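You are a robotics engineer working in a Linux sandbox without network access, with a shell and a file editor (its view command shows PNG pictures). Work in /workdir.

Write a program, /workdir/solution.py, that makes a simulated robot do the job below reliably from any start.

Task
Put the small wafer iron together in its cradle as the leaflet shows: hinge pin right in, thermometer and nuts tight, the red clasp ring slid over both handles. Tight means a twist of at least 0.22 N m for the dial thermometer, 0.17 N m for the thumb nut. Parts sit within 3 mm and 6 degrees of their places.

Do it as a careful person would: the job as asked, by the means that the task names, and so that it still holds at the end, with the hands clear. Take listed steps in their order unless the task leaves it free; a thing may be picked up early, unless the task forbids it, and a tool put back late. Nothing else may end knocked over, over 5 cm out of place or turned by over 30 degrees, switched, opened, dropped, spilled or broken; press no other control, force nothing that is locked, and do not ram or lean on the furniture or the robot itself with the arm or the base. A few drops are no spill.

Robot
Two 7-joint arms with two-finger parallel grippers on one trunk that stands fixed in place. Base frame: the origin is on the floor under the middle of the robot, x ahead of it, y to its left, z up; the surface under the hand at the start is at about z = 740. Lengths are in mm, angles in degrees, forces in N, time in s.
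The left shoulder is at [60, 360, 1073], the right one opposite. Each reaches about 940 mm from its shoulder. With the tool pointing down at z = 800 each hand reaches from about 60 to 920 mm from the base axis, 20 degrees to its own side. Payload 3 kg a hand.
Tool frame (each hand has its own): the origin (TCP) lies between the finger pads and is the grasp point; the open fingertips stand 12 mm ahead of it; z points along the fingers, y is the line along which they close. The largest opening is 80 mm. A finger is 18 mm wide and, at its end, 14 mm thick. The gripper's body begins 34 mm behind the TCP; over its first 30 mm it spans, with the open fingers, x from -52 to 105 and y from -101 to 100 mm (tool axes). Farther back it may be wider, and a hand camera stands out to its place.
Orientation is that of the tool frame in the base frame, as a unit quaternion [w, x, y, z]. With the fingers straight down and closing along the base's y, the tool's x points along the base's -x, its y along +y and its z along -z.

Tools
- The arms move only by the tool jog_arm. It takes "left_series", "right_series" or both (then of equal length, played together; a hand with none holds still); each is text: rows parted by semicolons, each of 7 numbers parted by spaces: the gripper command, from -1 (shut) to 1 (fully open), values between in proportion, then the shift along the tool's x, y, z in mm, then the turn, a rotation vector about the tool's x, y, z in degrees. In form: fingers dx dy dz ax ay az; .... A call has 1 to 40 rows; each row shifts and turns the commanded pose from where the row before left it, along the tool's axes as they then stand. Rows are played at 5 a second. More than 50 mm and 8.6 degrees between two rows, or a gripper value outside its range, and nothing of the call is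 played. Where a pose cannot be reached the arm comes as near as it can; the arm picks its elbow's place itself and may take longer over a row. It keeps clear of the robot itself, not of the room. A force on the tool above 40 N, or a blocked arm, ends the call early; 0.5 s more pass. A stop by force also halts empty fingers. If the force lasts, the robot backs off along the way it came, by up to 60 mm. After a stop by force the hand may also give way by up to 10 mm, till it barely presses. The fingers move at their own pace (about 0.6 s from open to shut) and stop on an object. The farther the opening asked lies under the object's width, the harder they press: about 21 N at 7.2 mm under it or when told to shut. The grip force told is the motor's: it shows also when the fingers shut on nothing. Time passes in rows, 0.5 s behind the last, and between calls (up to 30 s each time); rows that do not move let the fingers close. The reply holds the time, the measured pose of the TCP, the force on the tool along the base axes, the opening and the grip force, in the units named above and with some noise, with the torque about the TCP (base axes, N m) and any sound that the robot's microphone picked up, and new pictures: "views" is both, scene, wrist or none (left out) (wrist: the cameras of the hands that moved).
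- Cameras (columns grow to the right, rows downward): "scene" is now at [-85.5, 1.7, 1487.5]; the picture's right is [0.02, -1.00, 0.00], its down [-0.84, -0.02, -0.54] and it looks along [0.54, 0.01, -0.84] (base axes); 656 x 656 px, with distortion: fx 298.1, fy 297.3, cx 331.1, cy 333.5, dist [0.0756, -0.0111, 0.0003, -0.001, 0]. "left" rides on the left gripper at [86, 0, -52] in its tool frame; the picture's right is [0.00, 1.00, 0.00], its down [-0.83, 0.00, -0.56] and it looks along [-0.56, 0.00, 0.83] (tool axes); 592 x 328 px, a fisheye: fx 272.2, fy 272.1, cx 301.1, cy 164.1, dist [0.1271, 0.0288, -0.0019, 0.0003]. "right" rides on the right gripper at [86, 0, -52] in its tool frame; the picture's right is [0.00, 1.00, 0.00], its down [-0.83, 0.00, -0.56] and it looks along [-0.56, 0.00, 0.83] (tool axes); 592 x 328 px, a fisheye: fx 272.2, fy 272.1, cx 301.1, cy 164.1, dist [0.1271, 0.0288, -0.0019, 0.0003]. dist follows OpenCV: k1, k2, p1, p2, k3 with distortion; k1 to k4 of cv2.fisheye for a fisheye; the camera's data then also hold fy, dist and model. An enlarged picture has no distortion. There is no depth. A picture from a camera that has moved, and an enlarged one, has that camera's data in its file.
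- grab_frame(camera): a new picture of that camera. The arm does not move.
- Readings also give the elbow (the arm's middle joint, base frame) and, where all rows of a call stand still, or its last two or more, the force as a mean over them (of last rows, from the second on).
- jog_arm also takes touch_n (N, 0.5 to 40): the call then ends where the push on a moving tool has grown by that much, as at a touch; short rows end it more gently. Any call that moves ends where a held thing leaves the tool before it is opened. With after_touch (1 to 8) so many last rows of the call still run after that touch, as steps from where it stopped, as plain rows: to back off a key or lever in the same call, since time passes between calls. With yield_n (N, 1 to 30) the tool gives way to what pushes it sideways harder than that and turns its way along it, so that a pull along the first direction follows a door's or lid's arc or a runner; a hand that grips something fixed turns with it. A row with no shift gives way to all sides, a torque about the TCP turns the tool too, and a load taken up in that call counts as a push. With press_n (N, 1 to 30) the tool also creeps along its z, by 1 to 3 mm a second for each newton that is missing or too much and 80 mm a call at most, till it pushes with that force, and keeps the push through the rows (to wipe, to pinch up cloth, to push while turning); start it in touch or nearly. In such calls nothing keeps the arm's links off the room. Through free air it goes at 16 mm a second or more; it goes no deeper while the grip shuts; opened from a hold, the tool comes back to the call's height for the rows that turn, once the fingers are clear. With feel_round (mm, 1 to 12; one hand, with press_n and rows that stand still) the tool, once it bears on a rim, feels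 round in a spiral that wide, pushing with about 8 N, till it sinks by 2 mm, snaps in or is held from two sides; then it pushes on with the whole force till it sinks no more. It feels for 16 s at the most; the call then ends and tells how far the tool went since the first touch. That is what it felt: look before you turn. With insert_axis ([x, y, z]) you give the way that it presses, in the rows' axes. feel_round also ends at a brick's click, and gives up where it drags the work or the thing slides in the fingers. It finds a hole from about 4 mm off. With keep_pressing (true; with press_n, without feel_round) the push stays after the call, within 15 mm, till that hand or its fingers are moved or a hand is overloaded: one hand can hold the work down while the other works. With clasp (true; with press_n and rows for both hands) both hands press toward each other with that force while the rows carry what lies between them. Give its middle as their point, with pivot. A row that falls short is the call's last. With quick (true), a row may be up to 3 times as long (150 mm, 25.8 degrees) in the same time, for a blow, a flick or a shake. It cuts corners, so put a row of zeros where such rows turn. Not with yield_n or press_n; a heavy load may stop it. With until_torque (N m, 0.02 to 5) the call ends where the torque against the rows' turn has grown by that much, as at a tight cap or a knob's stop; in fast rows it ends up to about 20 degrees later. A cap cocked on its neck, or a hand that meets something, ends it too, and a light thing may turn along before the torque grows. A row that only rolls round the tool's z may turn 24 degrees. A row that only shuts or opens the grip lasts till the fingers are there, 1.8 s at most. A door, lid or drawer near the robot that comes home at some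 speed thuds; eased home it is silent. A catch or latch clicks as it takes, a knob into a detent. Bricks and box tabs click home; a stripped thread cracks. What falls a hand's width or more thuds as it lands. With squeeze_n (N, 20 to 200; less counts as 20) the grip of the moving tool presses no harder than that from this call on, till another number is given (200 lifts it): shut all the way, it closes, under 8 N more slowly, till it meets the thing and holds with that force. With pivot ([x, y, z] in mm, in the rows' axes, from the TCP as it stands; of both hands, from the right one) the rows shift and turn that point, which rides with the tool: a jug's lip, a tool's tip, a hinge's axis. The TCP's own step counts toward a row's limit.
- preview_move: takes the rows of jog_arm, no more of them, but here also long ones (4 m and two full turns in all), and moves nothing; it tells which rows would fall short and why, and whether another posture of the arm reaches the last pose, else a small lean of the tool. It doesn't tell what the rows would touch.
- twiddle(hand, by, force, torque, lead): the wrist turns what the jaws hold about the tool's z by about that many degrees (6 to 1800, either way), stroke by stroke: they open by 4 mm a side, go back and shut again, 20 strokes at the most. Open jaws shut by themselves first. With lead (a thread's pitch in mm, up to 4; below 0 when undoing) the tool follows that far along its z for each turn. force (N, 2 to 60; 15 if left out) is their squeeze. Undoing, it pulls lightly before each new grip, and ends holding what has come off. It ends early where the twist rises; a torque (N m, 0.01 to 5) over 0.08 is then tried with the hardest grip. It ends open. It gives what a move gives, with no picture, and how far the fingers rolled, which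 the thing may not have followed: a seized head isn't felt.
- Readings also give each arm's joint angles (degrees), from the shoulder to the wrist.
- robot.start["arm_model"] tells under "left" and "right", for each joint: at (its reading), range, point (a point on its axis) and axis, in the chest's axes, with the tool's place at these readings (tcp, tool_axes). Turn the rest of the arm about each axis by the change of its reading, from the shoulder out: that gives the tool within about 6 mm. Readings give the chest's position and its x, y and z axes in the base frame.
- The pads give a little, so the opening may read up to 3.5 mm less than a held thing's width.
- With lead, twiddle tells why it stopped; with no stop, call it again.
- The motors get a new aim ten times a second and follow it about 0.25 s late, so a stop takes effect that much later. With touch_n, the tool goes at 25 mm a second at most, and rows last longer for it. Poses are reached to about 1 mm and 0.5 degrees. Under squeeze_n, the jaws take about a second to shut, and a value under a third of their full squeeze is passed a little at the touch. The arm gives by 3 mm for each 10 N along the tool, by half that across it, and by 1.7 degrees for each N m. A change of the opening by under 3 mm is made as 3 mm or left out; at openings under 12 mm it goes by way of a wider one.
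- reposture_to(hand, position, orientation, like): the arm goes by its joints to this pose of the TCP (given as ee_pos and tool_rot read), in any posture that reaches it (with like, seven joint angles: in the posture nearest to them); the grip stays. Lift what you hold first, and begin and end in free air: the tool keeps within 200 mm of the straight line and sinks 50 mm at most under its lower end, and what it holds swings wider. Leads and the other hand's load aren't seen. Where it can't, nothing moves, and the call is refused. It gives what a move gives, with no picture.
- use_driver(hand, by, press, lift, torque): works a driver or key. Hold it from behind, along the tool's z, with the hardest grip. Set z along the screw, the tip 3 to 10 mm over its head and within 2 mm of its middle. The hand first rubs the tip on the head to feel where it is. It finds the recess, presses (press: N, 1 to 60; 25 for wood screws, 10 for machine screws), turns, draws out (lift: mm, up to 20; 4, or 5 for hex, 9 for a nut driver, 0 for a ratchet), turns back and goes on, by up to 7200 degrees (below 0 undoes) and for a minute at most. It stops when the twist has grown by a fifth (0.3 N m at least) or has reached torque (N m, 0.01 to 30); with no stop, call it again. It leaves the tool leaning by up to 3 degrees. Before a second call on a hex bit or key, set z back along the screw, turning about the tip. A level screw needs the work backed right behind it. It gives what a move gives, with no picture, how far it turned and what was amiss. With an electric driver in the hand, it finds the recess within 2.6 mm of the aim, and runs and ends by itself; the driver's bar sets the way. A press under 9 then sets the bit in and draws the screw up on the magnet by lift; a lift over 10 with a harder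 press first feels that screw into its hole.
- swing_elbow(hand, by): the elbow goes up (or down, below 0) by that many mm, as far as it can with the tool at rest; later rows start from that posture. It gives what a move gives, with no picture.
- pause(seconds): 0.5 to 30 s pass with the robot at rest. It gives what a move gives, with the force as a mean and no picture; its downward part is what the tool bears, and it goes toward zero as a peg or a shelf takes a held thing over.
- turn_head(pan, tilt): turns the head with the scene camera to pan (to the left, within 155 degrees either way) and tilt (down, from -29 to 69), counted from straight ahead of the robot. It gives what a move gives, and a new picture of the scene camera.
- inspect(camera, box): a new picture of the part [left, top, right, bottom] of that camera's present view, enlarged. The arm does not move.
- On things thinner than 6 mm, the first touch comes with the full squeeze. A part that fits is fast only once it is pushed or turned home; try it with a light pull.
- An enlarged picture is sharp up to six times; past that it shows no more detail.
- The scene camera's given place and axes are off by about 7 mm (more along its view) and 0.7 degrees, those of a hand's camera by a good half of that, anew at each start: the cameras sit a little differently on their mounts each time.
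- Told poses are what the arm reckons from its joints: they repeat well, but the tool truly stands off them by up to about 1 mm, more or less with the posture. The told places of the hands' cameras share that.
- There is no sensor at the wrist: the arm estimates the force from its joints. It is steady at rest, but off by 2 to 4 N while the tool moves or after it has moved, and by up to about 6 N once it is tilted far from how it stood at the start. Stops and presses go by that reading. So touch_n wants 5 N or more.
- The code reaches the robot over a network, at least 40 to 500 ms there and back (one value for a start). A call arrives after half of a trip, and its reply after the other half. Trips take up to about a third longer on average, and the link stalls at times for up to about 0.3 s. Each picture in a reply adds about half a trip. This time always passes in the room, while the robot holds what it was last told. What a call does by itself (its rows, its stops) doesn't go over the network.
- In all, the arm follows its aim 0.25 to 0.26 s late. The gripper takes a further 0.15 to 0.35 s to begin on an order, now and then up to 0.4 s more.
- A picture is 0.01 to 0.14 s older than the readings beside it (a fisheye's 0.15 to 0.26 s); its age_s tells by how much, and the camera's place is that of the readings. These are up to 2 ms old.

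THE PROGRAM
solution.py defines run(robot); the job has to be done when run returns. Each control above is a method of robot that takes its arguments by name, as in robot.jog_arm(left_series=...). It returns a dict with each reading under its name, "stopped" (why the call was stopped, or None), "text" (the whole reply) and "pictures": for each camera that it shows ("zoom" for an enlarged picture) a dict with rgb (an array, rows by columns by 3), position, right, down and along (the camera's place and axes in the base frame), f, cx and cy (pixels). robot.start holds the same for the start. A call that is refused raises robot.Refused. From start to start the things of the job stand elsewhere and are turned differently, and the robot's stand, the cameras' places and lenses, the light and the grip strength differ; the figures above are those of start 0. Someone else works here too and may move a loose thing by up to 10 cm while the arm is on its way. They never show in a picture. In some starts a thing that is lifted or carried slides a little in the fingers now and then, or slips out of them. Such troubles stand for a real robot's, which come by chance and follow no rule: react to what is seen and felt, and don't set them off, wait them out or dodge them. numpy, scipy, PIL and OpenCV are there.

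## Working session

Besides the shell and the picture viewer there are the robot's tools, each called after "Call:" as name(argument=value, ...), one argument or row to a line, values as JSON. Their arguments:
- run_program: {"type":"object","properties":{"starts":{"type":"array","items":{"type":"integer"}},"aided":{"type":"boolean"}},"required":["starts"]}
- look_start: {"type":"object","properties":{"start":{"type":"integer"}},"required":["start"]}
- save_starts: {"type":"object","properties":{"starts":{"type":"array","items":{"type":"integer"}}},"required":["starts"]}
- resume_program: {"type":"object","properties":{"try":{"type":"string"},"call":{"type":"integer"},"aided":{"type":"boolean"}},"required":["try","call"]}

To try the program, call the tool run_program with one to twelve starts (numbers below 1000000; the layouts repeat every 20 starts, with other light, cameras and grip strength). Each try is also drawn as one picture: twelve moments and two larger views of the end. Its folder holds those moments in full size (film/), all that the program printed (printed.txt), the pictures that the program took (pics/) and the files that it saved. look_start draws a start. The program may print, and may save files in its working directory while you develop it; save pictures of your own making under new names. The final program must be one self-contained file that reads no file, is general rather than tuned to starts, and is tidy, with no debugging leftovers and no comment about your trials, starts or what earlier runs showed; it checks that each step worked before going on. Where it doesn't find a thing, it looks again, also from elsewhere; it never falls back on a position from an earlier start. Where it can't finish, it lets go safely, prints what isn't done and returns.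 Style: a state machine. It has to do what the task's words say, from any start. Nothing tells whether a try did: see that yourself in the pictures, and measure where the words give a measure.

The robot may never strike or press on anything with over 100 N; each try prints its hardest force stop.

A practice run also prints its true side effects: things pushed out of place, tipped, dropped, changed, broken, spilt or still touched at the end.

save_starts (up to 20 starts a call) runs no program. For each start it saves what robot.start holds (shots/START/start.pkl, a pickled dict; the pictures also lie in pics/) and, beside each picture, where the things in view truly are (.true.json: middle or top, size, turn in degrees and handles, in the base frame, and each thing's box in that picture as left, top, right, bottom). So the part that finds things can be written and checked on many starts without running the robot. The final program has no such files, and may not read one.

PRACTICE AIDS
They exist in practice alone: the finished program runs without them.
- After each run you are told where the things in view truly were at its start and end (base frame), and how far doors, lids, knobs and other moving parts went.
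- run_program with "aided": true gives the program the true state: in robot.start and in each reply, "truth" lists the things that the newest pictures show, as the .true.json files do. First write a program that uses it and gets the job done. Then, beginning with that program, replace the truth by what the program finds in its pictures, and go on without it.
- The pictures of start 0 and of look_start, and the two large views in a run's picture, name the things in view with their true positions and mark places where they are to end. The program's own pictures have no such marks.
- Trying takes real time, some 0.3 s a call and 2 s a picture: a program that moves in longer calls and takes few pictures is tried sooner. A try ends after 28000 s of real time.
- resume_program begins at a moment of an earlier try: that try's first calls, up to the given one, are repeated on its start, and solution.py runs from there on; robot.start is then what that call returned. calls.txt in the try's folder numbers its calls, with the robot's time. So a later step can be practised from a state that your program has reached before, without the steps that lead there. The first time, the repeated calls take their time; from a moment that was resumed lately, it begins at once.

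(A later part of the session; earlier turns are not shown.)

```bash
cd /workdir; cat src/10_geometry.py src/20_shapes.py src/30_models.py
```

```text
import collections
import itertools

import cv2
import numpy as np
from scipy.spatial.transform import Rotation

TABLE = 740.0
UP = np.array([0.0, 0.0, 1.0])
inv = np.linalg.inv
norm = np.linalg.norm


# ---------------------------------------------------------------- geometry

def unit(v):
    v = np.asarray(v, float)
    return v / np.maximum(norm(v, axis=-1, keepdims=True), 1e-12)


def pose(shift=(0, 0, 0), turn=(0, 0, 0)):
    """A 4 x 4 pose from a shift and a rotation vector in degrees."""
    T = np.eye(4)
    T[:3, :3] = Rotation.from_rotvec(np.radians(turn)).as_matrix()
    T[:3, 3] = shift
    return T


def frame(origin, x, z):
    """The pose at origin whose z axis is z and whose x axis lies nearest to x."""
    T = pose(origin)
    z = unit(z)
    y = unit(np.cross(z, x))
    T[:3, :3] = np.column_stack([np.cross(y, z), y, z])
    return T


def apply(T, points):
    return np.asarray(points, float) @ T[:3, :3].T + T[:3, 3]


def placed(T, origin):
    """T's orientation at another origin."""
    T = T.copy()
    T[:3, 3] = origin
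    return T


def shifted(T, shift):
    return placed(T, T[:3, 3] + shift)


def raised(T, by):
    return shifted(T, by * UP)


def nudged(T, twist):
    """T shifted and turned about its own origin, both along the parent's axes."""
    return placed(pose(turn=twist[3:]) @ T, T[:3, 3] + twist[:3])


def rotation_of(T):
    return np.degrees(Rotation.from_matrix(T[:3, :3]).as_rotvec())


def angle_between(a, b):
    return np.degrees(np.arccos(np.clip(unit(a) @ unit(b), -1, 1)))


def bearing(v):
    return np.degrees(np.arctan2(v[1], v[0]))


def heading(degrees):
    return np.array([np.cos(np.radians(degrees)), np.sin(np.radians(degrees)), 0.0])


def wrap(degrees):
    return (degrees + 180) % 360 - 180


def hand_pose(origin, yaw=0.0, lean=0.0):
    """Fingers down. At yaw 0 the camera is on the robot's side; a positive lean lifts it."""
    return pose(origin, (0, 0, yaw)) @ pose(turn=(0, 180 + lean, 0))


def yaw_and_swing(T):
    """Splits a tool's orientation into a yaw and the tilt that follows it."""
    x, y, z, w = Rotation.from_matrix(T[:3, :3] @ np.diag([-1, 1, -1])).as_quat()
    yaw = 2 * np.degrees(np.arctan2(z, w))
    return wrap(yaw), rotation_of(inv(hand_pose((0, 0, 0), yaw)) @ T)


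# ---------------------------------------------------------------- shapes

class Shape:
    """Points along a thing's edges, each with its tangent and the normals of the two faces that
    meet there, and the convex solids (as half spaces) that the thing is made of."""

    def __init__(self, points, tangents, faces, creases, solids=()):
        self.points, self.tangents, self.faces, self.creases = points, tangents, faces, creases
        self.solids = list(solids)

    def __add__(self, other):
        return Shape(np.concatenate([self.points, other.points]),
                     np.concatenate([self.tangents, other.tangents]),
                     np.concatenate([self.faces, other.faces]),
                     np.concatenate([self.creases, other.creases]), self.solids + other.solids)

    def at(self, T):
        R, shift = T[:3, :3], T[:3, 3]
        return Shape(apply(T, self.points), self.tangents @ R.T, self.faces @ R.T, self.creases,
                     [(n @ R.T, d + n @ R.T @ shift) for n, d in self.solids])

    def __radd__(self, zero):
        return self

    def around(self, point, distance):
        """The same solids with only those edges that lie within distance of point."""
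        kept = norm(self.points - point, axis=1) < distance
        return Shape(self.points[kept], self.tangents[kept], self.faces[kept], self.creases[kept], self.solids)

    def unseen(self):
        """The same solids, which hide what is behind them, with no edges of their own."""
        return self.around(0, 0)

    def bare(self):
        """The same edges with no solids, so that those inside holes show."""
        return Shape(self.points, self.tangents, self.faces, self.creases)

    def hides(self, points, eye):
        hidden = np.zeros(len(points), bool)
        for normals, offsets in self.solids:
            outside = points @ normals.T - offsets + 0.15
            rate = (eye - points) @ normals.T
            crossing = -outside / np.where(abs(rate) < 1e-9, 1e-9, rate)
            hidden |= (np.where(rate <= -1e-9, crossing, 0).max(1, initial=0)
                       < np.where(rate > -1e-9, crossing, 1).min(1, initial=1))
        return hidden

    def visible(self, eye, creases=True):
        """Indices of the edge points that show from eye as an outline or, if asked for, a crease."""
        facing = np.einsum('nkj,nj->nk', self.faces, eye - self.points) > 0
        index = np.flatnonzero((facing[:, 0] != facing[:, 1]) | (facing.all(1) & self.creases & creases))
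        return index[~self.hides(self.points[index], eye)]


def loft(rings, pitch, creases=()):
    """A convex solid through level rings of corners, sampled about every pitch mm."""
    V = np.array(rings, float)
    W = np.roll(V, -1, 1)
    side = unit(np.cross(W[:-1] - V[:-1] + W[1:] - V[1:], V[1:] - V[:-1]))
    cap = np.broadcast_to(UP, V[:1].shape)
    layers = np.concatenate([-cap, side, cap])
    edges = []
    for k, i in np.ndindex(V.shape[:2]):
        edges.append((V[k, i], W[k, i], layers[k, i], layers[k + 1, i], k in creases))
        if k + 1 < len(V):
            edges.append((V[k, i], V[k + 1, i], side[k, i - 1], side[k, i], False))
    samples = []
    for a, b, first, second, crease in edges:
        count = max(1, round(norm(b - a) / pitch))
        samples += [(a + (b - a) * (j + 0.5) / count, unit(b - a), (first, second), crease)
                    for j in range(count)]
    normals = np.concatenate([side.reshape(-1, 3), [-UP, UP]])
    offsets = np.r_[(side * V[:-1]).sum(2).ravel(), -V[0, 0, 2], V[-1, 0, 2]]
    return Shape(*map(np.array, zip(*samples)), [(normals, offsets)])


def circle(radius, z, count):
    a = np.arange(count) * 2 * np.pi / count
    return np.column_stack([radius * np.cos(a), radius * np.sin(a), np.full(count, z)])


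def lathe(profile, pitch, creases=()):
    """A turned solid from (radius, z) pairs."""
    count = int(np.clip(2 * np.pi * max(r for r, _ in profile) / pitch, 16, 96))
    swell = 1 / np.cos(np.pi / count)
    return loft([circle(r * swell, z, count) for r, z in profile], pitch, creases)


def prism(outline, z0, z1, pitch, creases=()):
    return loft([[(x, y, z) for x, y in outline] for z in (z0, z1)], pitch, creases)


def box(x0, x1, y0, y1, z0, z1, pitch=3.0, creases=()):
    return prism([(x0, y0), (x1, y0), (x1, y1), (x0, y1)], z0, z1, pitch, creases)


def rounded(x0, x1, half, r):
    corners = [(x1 - r, r - half), (x1 - r, half - r), (x0 + r, half - r), (x0 + r, r - half)]
    return [corner + r * heading(90 * (k - 1) + a)[:2]
            for k, corner in enumerate(corners) for a in (0, 30, 60, 90)]


def marks(corners, pitch, facing=1):
    """A closed line that shows on a level face, such as the mouth of a hole."""
    corners = np.array(corners, float)
    samples = [(a + (b - a) * (j + 0.5) / count, unit(b - a))
               for a, b in zip(corners, np.roll(corners, -1, 0))
               for count in [round(norm(b - a) / pitch)] for j in range(count)]
    return Shape(*map(np.array, zip(*samples)), np.tile(facing * UP, (len(samples), 2, 1)),
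                 np.ones(len(samples), bool))


def rim(radius, z, facing=1, count=24):
    return marks(circle(radius / np.cos(np.pi / count), z, count), 2 * np.pi * radius / count, facing)


# ---------------------------------------------------------------- the things of the job

def spins(step):
    return [pose(turn=(0, 0, a)) for a in range(0, 360, step)]


def either_way_up(twins, height):
    return twins + [pose((0, 0, height), (180, 0, 0)) @ twin for twin in twins]


class Part:
    """A kind of thing: its convex pieces with their colours, the edges that show on it, the turns
    with which it can rest on a level top, and its twins, the poses that map it onto itself."""

    def __init__(self, name, pieces, edges=None, hull=(), rests=((0, 0, 0),), twins=(np.eye(4),)):
        self.name, self.pieces, self.twins = name, pieces, twins
        self.round = len(twins) > 4
        self.rests = [pose(turn=turn) for turn in rests]
        self.painted = sum(shape for shape, _ in pieces)
        self.edges = edges or self.painted
        self.colours = ' '.join(sorted({colour for _, colour in pieces}))
        self.cloud = np.concatenate([self.edges.points, *hull])
        self.low, self.high = self.cloud.min(0), self.cloud.max(0)
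        self.centre = (self.low + self.high) / 2
        self.radius = norm(self.cloud - self.centre, axis=1).max()

    def middle(self, T):
        return apply(T, self.centre)

    def foot(self, T):
        return apply(T, self.cloud)[:, 2].min()

    def lying(self, orientation, spot):
        """The pose with that orientation in which the part lies on spot."""
        T = shifted(orientation, spot - self.middle(orientation))
        return raised(T, spot[2] - self.foot(T))

    def hulls(self, T):
        return [apply(T, shape.points) for shape, _ in self.pieces]


# The iron's frame has its origin under the middle of the lower half, x along the handles, z up.
# The plate's frame lies the same way under the plate. All other parts have z along their hole or shaft.
CRADLE_HEIGHT = 24.7
BOARD_HEIGHT = 8.0
HINGE = np.array([-94.0, 0.0, 19.9])
STUDS = (145.0, 205.0)


def tongue(half, z0, z1):
    return prism([(234, -half), (259, -half), (265.6, -5.2), (265.6, 5.2), (259, half), (234, half)], z0, z1, 2.5)


def cradle():
    shape = box(-82, 80, -82, 82, -CRADLE_HEIGHT, 0) + box(80, 203, -29, 29, -CRADLE_HEIGHT, 0)
    for a in (45, 135, 225, 315):
        shape += box(72, 83, -15, 15, 0, 9).at(pose(turn=(0, 0, a)))
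    return shape + box(163, 193, 14.5, 26, 0, 8) + box(163, 193, -26, -14.5, 0, 8)


def lower_half():
    lug = lathe([(7.9, 14), (8.9, 15), (8.9, 20.8), (7.9, 21.8)], 2)
    sleeve = loft([[(x, y, z) for x, y in rounded(119.5 + i, 234.5 - i, 14 - i, 3.2 - i)]
                   for i, z in [(2.5, 0), (0.7, 0.7), (0, 2.5), (0, 10.2), (0.7, 12), (2.5, 12.7)]], 4)
    black = [lathe([(71.6, 2.5), (71.6, 12.6)], 4.5, creases=[1]), box(-104.3, -66, -21.8, 21.8, 0, 7, 2.5),
             lug.at(pose(HINGE, (90, 0, 0))), lug.at(pose(HINGE, (-90, 0, 0))), tongue(7.4, 3.1, 11.2), sleeve]
    bar = box(66, 120, -11, 11, 6, 9.5)
    return Part('lower half', [(bar, 'pale')] + [(shape, 'black') for shape in black],
                sum(black) + bar + rim(66.8, 12.6, count=48) + cradle().unseen(), hull=[cradle().points])


def upper_plate():
    knuckle = lathe([(7, -13), (8, -12), (8, 12), (7, 13)], 2).at(pose((-94, 0, 8.5), (90, 0, 0)))
    black = [lathe([(71.2, 1), (71.2, 11), (69.7, 12.5)], 4.5), box(-87, -66, -12.2, 12.2, 5.5, 12.4, 2.5), knuckle]
    stud = lathe([(2.9, 12.3), (2.9, 49.5), (1.8, 51)], 2)
    pale = [box(70, 234.4, -11, 11, 11.8, 12.3), tongue(7.9, 11.8, 12.3),
            lathe([(11.1, 12.5), (11.1, 31.6), (9.1, 33.7)], 2, creases=[0, 1]),
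            lathe([(2.9, 33.7), (2.9, 44), (1.8, 45.5)], 2)] + [stud.at(pose((x, 0, 0))) for x in STUDS]
    return Part('upper plate', [(shape, 'black') for shape in black] + [(shape, 'pale') for shape in pale],
                hull=[circle(66, 0, 48)])


def hinge_pin():
    return Part('hinge pin', [(lathe([(2.45, 17.9), (2.45, 65.8), (1, 69.9)], 1.5), 'pale'),
                              (lathe([(6.9, 0), (7.85, 1), (7.85, 16.9), (6.9, 17.9)], 2), 'brass')],
                rests=[(0, 90, 0), (0, 96, 0)], twins=spins(15))


def heat_cover():
    sheet, hub = lathe([(67.8, 2.5), (67.8, 4)], 5), lathe([(16.1, 8.4), (16.1, 20.8)], 2.5)
    mouth = lathe([(16.1, 8.4), (16.1, 22.4)], 2.5, creases=[1]).bare() + rim(11.3, 22.4, count=32)
    return Part('heat cover', [(sheet, 'pale'), (hub, 'pale')], sheet + hub.unseen() + mouth,
                hull=[circle(16, 0, 24)], twins=spins(15))


def thermometer():
    face = lathe([(21, 21.3), (20.3, 24)], 2.5, creases=[1])
    return Part('thermometer', [(face, 'pale')], face + rim(18.35, 24, count=40),
                hull=[circle(15, 0, 32), circle(21.5, 11, 48)], twins=spins(15))


def spacer():
    body = lathe([(7.8, 0), (8.4, 0.6), (8.4, 9.4), (7.8, 10)], 1.5, creases=[0, 3])
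    return Part('spacer', [(body, 'pale')], body.bare() + rim(3.55, 9) + rim(3.55, 1, -1),
                rests=[(0, 0, 0), (0, 90, 0)], twins=either_way_up(spins(15), 10))


def handle_grip():
    outline = rounded(-53.5, 53.5, 14.8, 8.2)
    holes = sum(rim(3.6, 12.5).at(pose((x, 0, 0))) for x in (-30, 30))
    return Part('handle grip', [(prism(outline, 9, 13.4, 3), 'black')],
                prism(outline, 0.6, 13.4, 3, creases=[1]).bare() + holes, hull=[circle(14, 0, 8)], twins=spins(180))


def thumb_nut():
    body = lathe([(10.4, 0), (11.3, 1.4), (11.3, 10.6), (10.4, 12)], 1.8, creases=[0, 3])
    return Part('thumb nut', [(body, 'brass')], body + rim(3.2, 12) + rim(3.2, 0, -1),
                rests=[(0, 0, 0), (0, 90, 0)], twins=either_way_up(spins(15), 12))


def clasp_ring():
    walls = [box(-13.3, 13.3, -11.7, -8.9, -6.65, 6.65), box(-13.3, -10.85, -8.9, 8.9, -6.65, 6.65)]
    mouth = marks([(x, y, 6.65) for x, y in rounded(-10.85, 10.85, 8.9, 0.1)], 1.5)
    outside = box(-13.3, 13.3, -11.7, 11.7, -6.65, 6.65, 1.5, creases=[0, 1]).bare()
    return Part('clasp ring', [(wall.at(T), 'red') for wall in walls for T in spins(180)],
                outside + mouth + mouth.at(pose(turn=(180, 0, 0))),
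                rests=[(0, 0, 0), (0, 90, 0), (90, 0, 0)], twins=either_way_up(spins(180), 0))


def parts_board():
    top = [(x, y, BOARD_HEIGHT) for x in range(-102, 105, 6) for y in range(-72, 75, 6)]
    return Part('parts board', [(box(-105, 105, -75, 75, 0, BOARD_HEIGHT, 4), 'brown')], hull=[top],
                twins=spins(180))


def leaflet():
    """Its frame lies under the middle of the lower edge, with x to the back."""
    slope = pose(turn=(0, 27, 0))
    face = apply(slope, [(0, y, z) for y in range(-210, 211, 12) for z in range(0, 297, 12)])
    stand = [(x, y, z) for x in range(0, 200, 12) for y in (-210, 210) for z in range(0, min(2 * x, 265) + 1, 12)]
    return Part('leaflet', [(box(0, 2, -210, 210, 0, 297, 8).at(slope), 'pale')], hull=[face, stand])


LOWER, PLATE, PIN, COVER, DIAL = lower_half(), upper_plate(), hinge_pin(), heat_cover(), thermometer()
SPACER, GRIP, NUT, RING = spacer(), handle_grip(), thumb_nut(), clasp_ring()
BOARD, LEAFLET = parts_board(), leaflet()
```

```bash
cd /workdir; cat src/40_views.py src/50_arm.py
```

```text
# ---------------------------------------------------------------- pictures

def log_tones(rgb, floor):
    """Lightness, warmth and redness of a picture."""
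    red, green, blue = cv2.split(np.log(cv2.GaussianBlur(rgb.astype(np.float32), (0, 0), 0.8) + floor))
    return cv2.merge([(red + green + blue) / 3, red - blue, red - green])


def wood_tone(rgb):
    """The tone of the table top, which fills much of the picture."""
    tones = log_tones(rgb, 8)[::4, ::4].reshape(-1, 3)
    tones = tones[tones[:, 1] > 0.75 * np.percentile(tones[:, 1], 90)]
    return np.median(tones[tones[:, 0] > np.percentile(tones[:, 0], 30)], 0)


def disc(radius):
    return cv2.getStructuringElement(cv2.MORPH_ELLIPSE, (2 * round(radius) + 1,) * 2)


class View:
    """An enlarged picture and the pose of the camera that took it."""

    def __init__(self, picture, camera, wood, tool=None, focus=1.0):
        self.rgb = picture['rgb']
        self.f = picture['f'] * focus
        self.centre = np.array([picture['cx'], picture['cy']])
        self.camera, self.tool = camera, tool
        self.eye = camera[:3, 3]
        self.tones = log_tones(self.rgb, 30) * np.float32([1, 1.5, 1.5])
        light, warmth, redness = cv2.split(log_tones(self.rgb, 8) - wood)
        red = (redness > 0.45) & (redness > 0.7 * warmth)
        self.masks = dict(black=(light < -0.75) & (warmth < -0.17), pale=(light >= -0.75) & (warmth < -0.27),
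                          brass=(warmth > 0.38) & ~red, red=red,
                          brown=(light < -0.42) & (abs(warmth) < 0.2) & (redness > 0.03 + 0.3 * warmth))

    def mask(self, colours):
        return np.any([self.masks[colour] for colour in colours.split()], 0)

    def pixels(self, points, to_camera):
        q = apply(to_camera, points)
        return q[..., :2] / np.maximum(q[..., 2:], 1.0) * self.f + self.centre

    def project(self, points):
        return self.pixels(points, inv(self.camera))

    def inside(self, pixels, margin=4):
        return ((pixels > margin) & (pixels < len(self.rgb) - 1 - margin)).all(-1)

    def on_level(self, pixel, z):
        ray = self.camera[:3, :3] @ np.r_[(pixel - self.centre) / self.f, 1]
        return self.eye + ray * (z - self.eye[2]) / ray[2]

    def scale_at(self, point):
        return self.f / max(apply(inv(self.camera), point)[2], 1.0)

    def covered(self, clouds, margin):
        """Where the hulls of the point clouds show, widened by margin pixels."""
        mask = np.zeros(self.rgb.shape[:2], np.uint8)
        for cloud in clouds:
            cloud = cloud[apply(inv(self.camera), cloud)[:, 2] > 20]
            if len(cloud):
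                cv2.fillConvexPoly(mask, cv2.convexHull(np.int32(self.project(cloud))), 1)
        return cv2.dilate(mask, disc(margin)) > 0

    def outline(self, shape, to_camera, creases=True):
        """The shape's visible edge points: indices, pixels, outward normals and pixels per mm."""
        index = shape.visible(inv(to_camera)[:3, 3], creases)
        index = index[self.inside(self.pixels(shape.points[index], to_camera))]
        points = shape.points[index]
        pixels = self.pixels(points, to_camera)
        normals = unit(self.pixels(points + 0.1 * shape.tangents[index], to_camera) - pixels)[:, ::-1] * [1, -1]
        outward = self.pixels(points + 0.1 * shape.faces[index].sum(1), to_camera) - pixels
        normals[(normals * outward).sum(1) < 0] *= -1
        return index, pixels, normals, self.f / apply(to_camera, points)[:, 2]

    @staticmethod
    def profiles(image, pixels, normals, steps):
        """The image along each normal, smoothed across it."""
        total = 0
        for aside in (-2, 0, 2):
            xy = (pixels + aside * normals[:, ::-1] * [1, -1])[:, None] + normals[:, None] * steps[:, None]
            total = total + cv2.remap(image, xy.astype(np.float32), None, cv2.INTER_LINEAR,
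                                      borderMode=cv2.BORDER_REPLICATE)
        return total / 3

    def edges_near(self, pixels, normals, reach, colours=None):
        """Offset to the likeliest edge along each normal within reach pixels, and its clarity.
        With colours, an edge is where these colours end."""
        steps = np.arange(-int(reach) - 2, int(reach) + 2.1, 0.5)
        if colours:
            mask = cv2.GaussianBlur(self.mask(colours).astype(np.float32), (0, 0), 1.2)
            profile = self.profiles(mask, pixels, normals, steps)
            slope = np.maximum(profile[:, :-4] - profile[:, 4:], 0) / 4
        else:
            profile = self.profiles(self.tones, pixels, normals, steps)
            slope = norm(profile[:, 4:] - profile[:, :-4], axis=2)
        before, here, after = slope[:, :-2], slope[:, 1:-1], slope[:, 2:]
        steps = steps[3:-3]
        merit = (here >= before) * (here > after) * np.sqrt(here) * np.exp(-1.4 * (steps / reach) ** 2)
        best = np.arange(len(pixels)), merit.argmax(1)
        a, b, c = before[best], here[best], after[best]
        offset = steps[best[1]] + 0.25 * np.clip((a - c) / np.minimum(a - 2 * b + c, -1e-9), -2, 2)
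        return offset, np.clip((b - 0.025) / 0.08, 0, 1) * (merit[best] > 0)


def adjust(part, views, to_camera, spread, reach, screens=0):
    """Finds the parameters, each expected within its spread of zero, with which
    to_camera(parameters, view) lays the part on the views: first on the borders of its colours,
    from reach mm away, then on all edges. screens are shapes in the part's frame that hide some of it.
    Gives the parameters with the share of the outline that fits."""
    spread = np.maximum(spread, 1e-4)
    x = np.zeros(len(spread))
    while reach > 0.45:
        shape = screens + (part.painted if reach >= 2 else part.edges)
        gaps, weights, slopes, blur = [], [], [], []
        for view in views:
            index, pixels, normals, scale = view.outline(shape, to_camera(x, view), creases=reach < 2)
            if len(index) == 0:
                continue
            offset, clarity = view.edges_near(pixels, normals, max(3, reach * np.median(scale)),
                                              part.colours if reach >= 2 else None)
            moved = [view.pixels(shape.points[index], to_camera(x + step, view)) - pixels
                     for step in 0.01 * np.eye(len(x))]
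            slopes.append(np.einsum('knj,nj->nk', moved, normals) * 100 / scale[:, None])
            gaps.append(offset / scale)
            weights.append(clarity)
            blur.append(np.maximum(0.3, 1 / scale))
        if not gaps:
            return x, 0.0
        gaps, weights, slopes, blur = map(np.concatenate, (gaps, weights, slopes, blur))
        step = np.zeros(len(x))
        for _ in range(6):
            miss = gaps - slopes @ step
            trust = weights / (1 + (miss / np.maximum(0.3 * reach, 0.5 * blur)) ** 2) / (2 * blur) ** 2
            step = np.linalg.solve(slopes.T @ (slopes * trust[:, None]) + np.diag(spread ** -2),
                                   slopes.T @ (trust * gaps) - x / spread ** 2)
        x += step
        reach *= 0.75
    return x, float(np.mean(weights / (1 + ((gaps - slopes @ step) / blur) ** 4)))


def refine(part, views, guess, spread, reach=5.0, screens=None):
    """The pose near guess that fits the views, and how well it does. screens are in the base frame."""
    twist, match = adjust(part, views, lambda x, view: inv(view.camera) @ nudged(guess, x), spread, reach,
                          screens.unseen().at(inv(guess)) if screens else 0)
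    return nudged(guess, twist), match


def fit_camera(views, iron):
    """The hand camera's mount and focal scale, and the iron's pose, from views of the lower half."""
    def to_camera(x, view):
        slack = x[13:].reshape(-1, 3)[views.index(view)]
        camera = shifted(view.tool, slack) @ MOUNT @ pose(x[6:9], x[9:12])
        return np.diag([1 + x[12] / 100] * 2 + [1, 1]) @ inv(camera) @ nudged(iron, x[:6])

    spread = [20, 20, 0.7, 0.1, 0.1, 4] + [4, 4, 7] + [0.4] * 3 + [0.7] + [0.3] * 3 * len(views)
    x, match = adjust(LOWER, views, to_camera, spread, 25)
    return MOUNT @ pose(x[6:9], x[9:12]), 1 + x[12] / 100, nudged(iron, x[:6]), match


def likeness(part, view, unknown, poses):
    """Shifts each pose over its level till the part's colours overlap the view's best; pixels that are
    unknown do not count. Gives the best overlap and its pose."""
    middle = part.middle(poses[0])
    half = 24 if part.radius < 100 else 56
    zoom = half / (1.2 * part.radius * view.scale_at(middle))
    warp = np.column_stack([zoom * np.eye(2), 1.7 * half - zoom * view.project(middle)])

    def patch(mask):
        return cv2.warpAffine(np.float32(mask), warp, (int(3.4 * half),) * 2)

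    def overlap(image, stencil):
        return cv2.matchTemplate(image, np.float32(stencil), cv2.TM_CCORR)

    colours = part.colours.split()
    known, seen = patch(~unknown), [patch(view.masks[colour] & ~unknown) for colour in colours]
    clutter = patch(view.mask('black pale ' + part.colours) & ~unknown)
    best = 0.0, poses[0]
    for T in poses:
        paint = np.zeros((2 * half, 2 * half), np.uint8)
        for shape, colour in part.pieces:
            corners = (view.project(apply(T, shape.points)) - view.project(part.middle(T))) * zoom + half
            cv2.fillConvexPoly(paint, cv2.convexHull(np.int32(corners * 8)), 1 + colours.index(colour), shift=3)
        around = (cv2.dilate(paint, disc(4)) > 0) & (cv2.dilate(paint, disc(1)) == 0)
        hits = sum(overlap(image, paint == k + 1) for k, image in enumerate(seen))
        filled = hits / np.maximum(overlap(known, paint > 0), 0.5 * np.count_nonzero(paint))
        spilt = overlap(clutter, around) / np.maximum(overlap(known, around), 1)
        _, score, _, corner = cv2.minMaxLoc(filled * (1 - spilt))
        if score > best[0]:
            pixel = (np.add(corner, half) - warp[:, 2]) / zoom
            best = score, shifted(T, view.on_level(pixel, part.middle(T)[2]) - part.middle(T))
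    return best


def ways_to_lie(part):
    """Orientations that cover how the part may lie on a level top."""
    step = 15 if part.radius < 70 else 4
    span = 360 if len(part.twins) in (1, 24) else 180
    return [pose(turn=(0, 0, yaw)) @ rest for rest in part.rests
            for yaw in range(0, 1 if part.round and rest[2, 2] > 0.99 else span, step)]


def spot(part, view, unknown, level_at):
    """The places in the view where the part seems to lie, best first, each with its likeness."""
    scale = view.scale_at(view.on_level(view.centre, TABLE))
    shape, colour = max(part.pieces, key=lambda piece: np.prod(np.ptp(piece[0].points, axis=0) + 2))
    sides = np.sort(np.ptp(shape.points, axis=0))
    mask = np.uint8(view.masks[colour] & ~unknown)
    if part.radius < 40:
        mask = cv2.morphologyEx(mask, cv2.MORPH_TOPHAT, np.ones((round(2.6 * part.radius * scale) | 1,) * 2))
    mask = cv2.morphologyEx(mask, cv2.MORPH_OPEN, disc(max(1, 0.8 * scale)))
    _, _, stats, centroids = cv2.connectedComponentsWithStats(mask)
    found = []
    for area, centroid in zip(stats[1:, 4], centroids[1:]):
        point = view.on_level(centroid, TABLE + 10)
        if 0.15 < area / view.scale_at(point) ** 2 / (sides[1] * sides[2]) < 3 and 150 < point[0] < 1100:
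            level = level_at(point)
            seed = (shape.points.min(0) + shape.points.max(0)) / 2
            poses = [part.lying(T, np.r_[0, 0, level]) for T in ways_to_lie(part)]
            poses = [shifted(T, view.on_level(centroid, apply(T, seed)[2]) - apply(T, seed)) for T in poses]
            found.append(likeness(part, view, unknown, poses))
    return sorted(found, key=lambda entry: -entry[0])


def track(part, views, guess, screens, play=4.0):
    """Like refine, for a part that is mostly hidden and may have slid by play mm on its level."""
    steps = np.arange(-play, play + 0.1, 2.0)
    spread = [1.5, 1.5, 0.3, 0.1, 0.1, 0.5]
    fits = [refine(part, views, shifted(guess, (x, y, 0)), spread, 1.5, screens)
            for x in steps for y in steps if np.hypot(x, y) < play + 0.5]
    return max(fits, key=lambda fit: fit[1] - 0.01 * norm(fit[0][:3, 3] - guess[:3, 3]))


# ---------------------------------------------------------------- arms and cameras

class Trouble(Exception):
    """The step in hand did not work out; the state machine decides what follows."""


MOUNT = frame((86.4, 0, -52.1), (0, 1, 0), (-0.5622, 0, 0.827))


def camera_pose(picture):
    return frame(picture['position'], picture['right'], picture['along'])


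def enlarge(robot, name, lens, camera, point, span):
    """An enlarged picture about span mm wide around point."""
    x, y, depth = apply(inv(camera), point)
    ends = np.array([[x - span / 2, y], [x + span / 2, y]]) / max(depth, 20)
    radius = norm(ends, axis=1, keepdims=True) + 1e-9
    bent = np.arctan(radius) if lens.get('model') == 'fisheye' else radius
    k1, k2 = lens.get('dist', (0, 0))[:2]
    ends *= bent * (1 + k1 * bent ** 2 + k2 * bent ** 4) / radius
    (left, v0), (right, v1) = ends * lens['f'] + [lens['cx'], lens['cy']]
    rows, columns = lens['rgb'].shape[:2]
    left = int(np.clip(left, 0, columns - 40))
    right = int(np.clip(right, left + 40, columns))
    middle = int(np.clip((v0 + v1) / 2, 8, rows - 8))
    return robot.inspect(camera=name, box=[left, middle - 8, right, middle + 8])['pictures']['zoom']


class Head:
    """The scene camera, turned to the table."""

    def __init__(self, robot):
        self.robot = robot
        self.lens = robot.turn_head(pan=0, tilt=48)['pictures']['scene']
        self.correction, self.wood = np.eye(4), None

    def look(self, point, span):
        picture = enlarge(self.robot, 'scene', self.lens, camera_pose(self.lens), point, span)
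        if self.wood is None:
            self.wood = wood_tone(picture['rgb'])
        return View(picture, self.correction @ camera_pose(picture), self.wood)


class Arm:
    """One arm with its gripper and camera. It keeps track of the commanded pose, from which rows count."""

    def __init__(self, robot, side):
        self.robot, self.side = robot, side
        self.sign = 1 if side == 'left' else -1
        self.shoulder = np.array([60.0, 360.0 * self.sign, 1073.0])
        self.lens = robot.start['pictures'][side]
        self.mount, self.focus, self.wood = MOUNT, 1.0, None
        self.home = hand_pose((380, 560 * self.sign, 1050))
        self.read(robot.start)
        self.aim, self.opening = self.tcp, self.width

    def read(self, reply):
        w, x, y, z = reply[self.side + '_tool_rot']
        self.tcp = pose(reply[self.side + '_ee_pos'], Rotation.from_quat([x, y, z, w]).as_rotvec(degrees=True))
        self.force = np.array(reply[self.side + '_wrist_force'])
        self.torque = np.array(reply[self.side + '_wrist_torque'])
        self.width = reply[self.side + '_width']
        return reply

    def twist_at(self, T):
        """The yaw of T counted from the middle of the wrist's range, and that middle."""
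        middle = bearing(T[:3, 3] - self.shoulder) - 45 * self.sign
        return wrap(yaw_and_swing(T)[0] - middle), middle

    def stretch(self, T):
        """How far the wrist has to be from the shoulder for the tool to stand at T."""
        flange = apply(T, (0, 0, -207)) - self.shoulder
        along = flange @ T[:3, 2]
        return np.hypot(norm(flange - along * T[:3, 2]) - 88, along)

    def reaches(self, T):
        return 195 < self.stretch(T) < 700 and abs(self.twist_at(T)[0]) < 148

    def way(self, start, goal, step, turn):
        """Poses from start to goal that keep the wrist within its range."""
        yaws = [sum(self.twist_at(T)) for T in (start, goal)]
        swings = [yaw_and_swing(T)[1] for T in (start, goal)]
        shift = goal[:3, 3] - start[:3, 3]
        degrees = np.hypot(yaws[1] - yaws[0], norm(swings[1] - swings[0])) * 1.1
        count = int(np.ceil(max(norm(shift) / step, degrees / turn, 1)))
        return [hand_pose(start[:3, 3] + s * shift, yaws[0] + s * (yaws[1] - yaws[0]))
                @ pose(turn=swings[0] + s * (swings[1] - swings[0]))
                for s in np.arange(1, count + 1) / count]

    def play(self, poses, **options):
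        """Runs through the poses. Gives why that was stopped, or None."""
        for first in range(0, len(poses), 40):
            part = poses[first:first + 40]
            steps = [inv(a) @ b for a, b in zip([self.aim] + part, part)]
            rows = '; '.join(' '.join(f'{v:.4f}' for v in (self.opening / 40 - 1, *S[:3, 3], *rotation_of(S)))
                             for S in steps)
            reply = self.read(self.robot.jog_arm(**{self.side + '_series': rows}, **options))
            self.aim = self.tcp if reply['stopped'] or 'press_n' in options else part[-1]
            if reply['stopped']:
                return reply['stopped']
        return None

    def move(self, *goals, step=40.0, turn=8.0):
        """Moves through free air by way of the goals and settles at the last."""
        poses = []
        for start, goal in zip((self.aim,) + goals, goals):
            poses += self.way(start, goal, step, turn)
        stopped = self.play(poses + poses[-1:])
        self.aim = placed(self.aim, self.tcp[:3, 3])
        if stopped or norm(self.tcp[:3, 3] - goals[-1][:3, 3]) > 7:
            raise Trouble(f'the {self.side} arm did not get through: {stopped or "out of reach"}')

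    def feel(self, goal, force, step=1.5):
        """Creeps toward goal until a touch. Gives how many mm were left to go."""
        along = unit(goal[:3, 3] - self.aim[:3, 3])
        stopped = self.play(self.way(self.aim, goal, step, 2.0), touch_n=force)
        left = (goal[:3, 3] - self.tcp[:3, 3]) @ along
        if stopped and 'line' in stopped:
            self.aim = shifted(goal, -left * along)
        elif not stopped and left > 1.2:
            self.play([shifted(goal, -left * along)])
        return left

    def settle(self, goal, along):
        """Works off what friction leaves of the way to goal, across a direction."""
        for _ in range(5):
            miss = self.tcp[:3, 3] - goal[:3, 3]
            if norm(np.cross(miss, along)) < 0.35:
                break
            self.aim = shifted(goal, 0.7 * (miss - (miss @ along) * along))
            self.play([shifted(goal, -2 * along), goal, goal])
        self.aim = goal

    def set_opening(self, width):
        self.opening = float(np.clip(width, 0, 80))
        self.play([self.aim])

    def look(self, point, span):
        picture = enlarge(self.robot, self.side, self.lens, self.tcp @ self.mount, point, span)
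        tool = placed(camera_pose(picture) @ inv(MOUNT), self.tcp[:3, 3])
        if self.wood is None:
            self.wood = wood_tone(picture['rgb'])
        return View(picture, tool @ self.mount, self.wood, tool, self.focus)


def viewpoint(point, distance, yaw=0.0, slant=30.0, lean=0.0):
    """The tool pose from which the hand camera sees point at a distance, slant degrees off the tool's axis."""
    sight = MOUNT[:3, 3] + distance * np.array([-np.sin(np.radians(slant)), 0, np.cos(np.radians(slant))])
    return hand_pose(point, yaw, lean) @ pose(-sight)
```

```bash
cd /workdir; cat src/60_plans.py src/70_bench.py
```

```text
# ---------------------------------------------------------------- holds, steps and room for the hand

FINGERTIP = 12.6


def hand_boxes(width, opening):
    """Boxes (lowest and highest corner) that the gripper fills while it closes from opening to width."""
    half = [((-9.5, width / 2, -8), (9.5, opening / 2 + 14.5, FINGERTIP - 1)),
            ((-11, width / 2, -40), (11, opening / 2 + 24, -8))]
    mirrored = [((x0, -y1, z0), (x1, -y0, z1)) for (x0, y0, z0), (x1, y1, z1) in half]
    return np.array(half + mirrored + [((-35, -104, -110), (35, 104, -32)), ((-55, -60, -110), (108, 60, -42)),
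                                       ((-65, -65, -300), (65, 65, -100))], float)


def clearance(tool, boxes, cloud):
    """How far the boxes, riding on the tool, are from the table top and the points of the cloud."""
    gap = tool[2, 3] + (boxes * tool[2, :3]).min(1).sum(1).min() - TABLE
    points = apply(inv(tool), cloud)
    for low, high in boxes:
        near = points[((points > low - gap) & (points < high + gap)).all(1)]
        gap = min(gap, norm(near - np.clip(near, low, high), axis=1).min(initial=np.inf))
    return gap


class Holds:
    """The ways to take a part by two sides that lie width apart. Each is the tool's pose in the part's
    frame and a price. The pads meet the part at pad, and the fingertips go on past it by a depth."""

    def __init__(self, width, pad, depths, leans=(0,), turns=((0, 180, 0),), shifts=((0, 0, 0),)):
        self.width = width
        self.ways = [(pose(np.add(pad, shift), turn) @ pose(turn=(0, lean, 0)) @ pose((0, 0, depth - FINGERTIP)),
                      abs(lean) / 15 + (depths[0] - depth) / 1.5 + norm(shift) / 10)
                     for depth, lean, turn, shift in itertools.product(depths, leans, turns, shifts)]


LEANS = (0, -15, 15, -30, 30, 45)
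HOLDS = {
    PLATE: Holds(22, (0, 0, 23), [9], turns=[(127.28, 127.28, 0), (-127.28, 127.28, 0)]),
    PIN: Holds(15.5, (0, 0, 5.5), [5.5, 3.5, 1.5], LEANS, turns=[(127.28, 0, -127.28)]),
    COVER: Holds(32, (0, 0, 15.5), [5.5, 3], LEANS),
    DIAL: Holds(43, (0, 0, 18), [7, 4], LEANS),
    SPACER: Holds(16.8, (0, 0, 5), [3.3, 1.5, 0, -1.5], LEANS),
    GRIP: Holds(30, (0, 0, 7), [5, 3, 1], LEANS, shifts=[(x, 0, 0) for x in (0, -18, 18, -36, 36)]),
    NUT: Holds(22.5, (0, 0, 6), [3.5, 1.5, 0, -1.5], LEANS),
    RING: Holds(23.6, (0, 0, 0), [5, 2.5, 0.5], LEANS + (60,), turns=[(0, -90, 0)],
                shifts=[(x, 0, z) for x in (0, 4) for z in (0, -4, 4)]),
}


class Step:
    """One step of the leaflet. The part comes along entry, from run_up mm away, to its seat, which is
    given in the frame of the base. A torque means that it is screwed on."""

    def __init__(self, part, base, seat, run_up, entry=(0, 0, -1), push=7.0, torque=None):
        self.part, self.base, self.seat = part, base, seat
        self.run_up, self.entry, self.push, self.torque = run_up, np.array(entry, float), push, torque
        self.done = False


def leaflet_steps():
    return [Step(PLATE, LOWER, pose((0, 0, 10.7)), 28, push=10),
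            Step(PIN, LOWER, frame(HINGE - (0, 39.7, 0), UP, (0, 1, 0)), 60, entry=(0, 1, 0), push=20),
            Step(COVER, PLATE, pose((0, 0, 12.5)), 42),
            Step(DIAL, PLATE, pose((0, 0, 34.9)), 20, torque=0.22),
            *[Step(SPACER, PLATE, pose((x, 0, 12.3)), 47) for x in STUDS],
            Step(GRIP, PLATE, pose((np.mean(STUDS), 0, 22.3)), 37),
            *[Step(NUT, PLATE, pose((x, 0, 36.3)), 23, torque=0.17) for x in STUDS],
            Step(RING, LOWER, frame((241.4, 0, 12.9), UP, (1, 0, 0)), 40, entry=(-1, 0, 0), push=20)]


def stance(arm, part, T, hold, opening, cloud):
    """The best tool pose, with its price, for holding the part at T in that way; None if there is none."""
    boxes = hand_boxes(HOLDS[part].width, opening)
    tools = [T @ twin @ hold for twin in part.twins]
    options = [(abs(arm.twist_at(tool)[0]) / 100 + max(0, arm.stretch(tool) - 660) / 20, tool) for tool in tools
               if tool[2, 2] < -0.45 and arm.reaches(tool) and arm.reaches(raised(tool, 50))]
    best = None
    for price, tool in sorted(options, key=lambda option: option[0]):
        if best and best[0] <= price:
            break
        gap = clearance(tool, boxes, cloud)
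        price += max(0, 2.8 - gap) * 2 + max(0, 8 - clearance(raised(tool, 5), boxes, cloud)) / 2
        if gap > 1.8 and (best is None or price < best[0]):
            best = price, tool
    return best


Plan = collections.namedtuple('Plan', 'price arm take opening put')


def plan_move(arms, part, start, goal, cloud_for, upright=False):
    """The best plan to take the part at start and let go of it at goal(arm); None if there is none."""
    best, width = None, HOLDS[part].width
    for arm in arms:
        here, there = (near(cloud_for(arm), part.middle(T), 260) for T in (start, goal(arm)))
        for hold, price in sorted(HOLDS[part].ways, key=lambda way: way[1]):
            if (best and best.price <= price) or (upright and hold[2, 2] > -0.999):
                continue
            put = stance(arm, part, goal(arm), hold, width + 6, there)
            for opening, extra in ((width + 14, 0), (width + 7, 1.5)) if put else ():
                take = stance(arm, part, start, hold, opening, here)
                if take and (best is None or price + extra + take[0] + put[0] < best.price):
                    best = Plan(price + extra + take[0] + put[0], arm, take[1], opening, put[1])
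    return best


def near(cloud, point, distance):
    return cloud[norm(cloud - point, axis=1) < distance]


def find_route(arm, goal, boxes, cloud):
    """Corners of a way to goal: up, across with room to spare, and down."""
    start = arm.aim
    for pull, level, turn_early in itertools.product((0, 70, 140), (0, 800, 830, 860, 890, 930, 1000, 1060),
                                                     (False, True)):
        first, last = (raised(T, max(0, level - T[2, 3])) for T in (start, goal))
        corners = [first]
        if pull:
            corners.append(shifted(first, (-pull, 0, 0)))
        if turn_early:
            corners.append(placed(last, corners[-1][:3, 3]))
        if pull:
            corners.append(shifted(last, (-pull, 0, 0)))
        corners.append(last)
        poses = [T for a, b in zip(corners, corners[1:]) for T in arm.way(a, b, 20, 5)]
        if all(arm.stretch(T) < 705 and clearance(T, boxes, cloud) > 12 for T in [first] + poses):
            return corners + [goal]
    raise Trouble(f'the {arm.side} arm has no free way')


# ---------------------------------------------------------------- what is known of the table

Thing = collections.namedtuple('Thing', 'part pose trust')
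FLAT = [6, 6, 0, 0, 0, 10]
COLUMNS = np.concatenate([circle(105, z, 40) + (60, y, 0) for y in (-360, 360) for z in range(740, 1100, 15)])


class Bench:
    """Where the iron, the leaflet and the loose things are, and which steps are done."""

    def __init__(self):
        self.steps = leaflet_steps()
        self.iron = {}                      # the iron's pose as each arm reckons it
        self.plate = self.steps[0].seat     # the plate's pose on the iron
        self.leaflet = None
        self.things = []

    def base(self, part, arm=None):
        iron = self.iron.get(arm, self.iron[None])
        return iron @ self.plate if part is PLATE else iron

    def seat(self, step, arm=None):
        return self.base(step.base, arm) @ step.seat

    def assembled(self, arm=None, before=None):
        """The parts of the iron with their poses: as it stands, or as it will before a step."""
        steps = self.steps[:self.steps.index(before)] if before else [step for step in self.steps if step.done]
        return [(LOWER, self.base(LOWER, arm))] + [
            (step.part, self.base(PLATE, arm) if step.part is PLATE else self.seat(step, arm)) for step in steps]

    def wanted(self, part):
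        return 1 if part is BOARD else sum(step.part is part and not step.done for step in self.steps)

    def loose(self, part):
        return [thing for thing in self.things if thing.part is part]

    def missing(self):
        return [step.part for step in self.steps if len(self.loose(step.part)) < self.wanted(step.part)]

    def forget(self, thing):
        self.things = [other for other in self.things if other is not thing]

    def cloud(self, arm=None, without=None, before=None):
        """Points on all that a hand has to keep clear of."""
        gone = [step.part for step in self.steps[:self.steps.index(before)]] if before else []
        others = [thing[:2] for thing in self.things if thing is not without and thing.part not in gone]
        return np.concatenate([COLUMNS] + [apply(T, part.cloud) for part, T in
                                           self.assembled(arm, before) + [(LEAFLET, self.leaflet)] + others])

    def level_at(self, point):
        on_board = any((abs(apply(inv(board.pose), point)[:2]) < BOARD.high[:2]).all() for board in self.loose(BOARD))
        return TABLE + BOARD_HEIGHT * on_board

    def standing(self):
        return [hull for part, T in self.assembled() + [(LEAFLET, self.leaflet)] for hull in part.hulls(T)]

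    def take_stock(self, view, hand=()):
        """Notes the loose things that the view shows, large ones first. hand are hulls that block it."""
        margin = 2.5 * view.scale_at(view.on_level(view.centre, TABLE)) + 1
        unknown = view.covered(self.standing() + list(hand), margin)
        for part in (BOARD, PLATE, COVER, GRIP, PIN, DIAL, RING, NUT, SPACER):
            for score, T in spot(part, view, unknown, self.level_at if part is not BOARD else lambda _: TABLE
                                 ) if self.wanted(part) else ():
                if score > 0.4 and -720 < (T - self.base(LOWER))[1, 3] < 480:
                    T, match = refine(part, [view], T, FLAT, 3 + part.radius / 15)
                    in_view = view.inside(view.project(apply(T, part.cloud))).mean()
                    self.note(Thing(part, T, score * match * in_view))
            if part is not BOARD:
                unknown |= view.covered([hull for thing in self.loose(part) for hull in part.hulls(thing.pose)], margin)

    def note(self, thing):
        """Keeps the most trusted sightings, as many of a kind as are still wanted."""
        part, kept = thing.part, []
        for other in sorted(self.loose(part) + [thing], key=lambda other: -other.trust):
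            if other.trust > 0.2 and all(norm(part.middle(other.pose) - part.middle(better.pose)) > 1.5 * part.radius for better in kept):
                kept.append(other)
        self.things = [other for other in self.things if other.part is not part] + kept[:self.wanted(part)]
```

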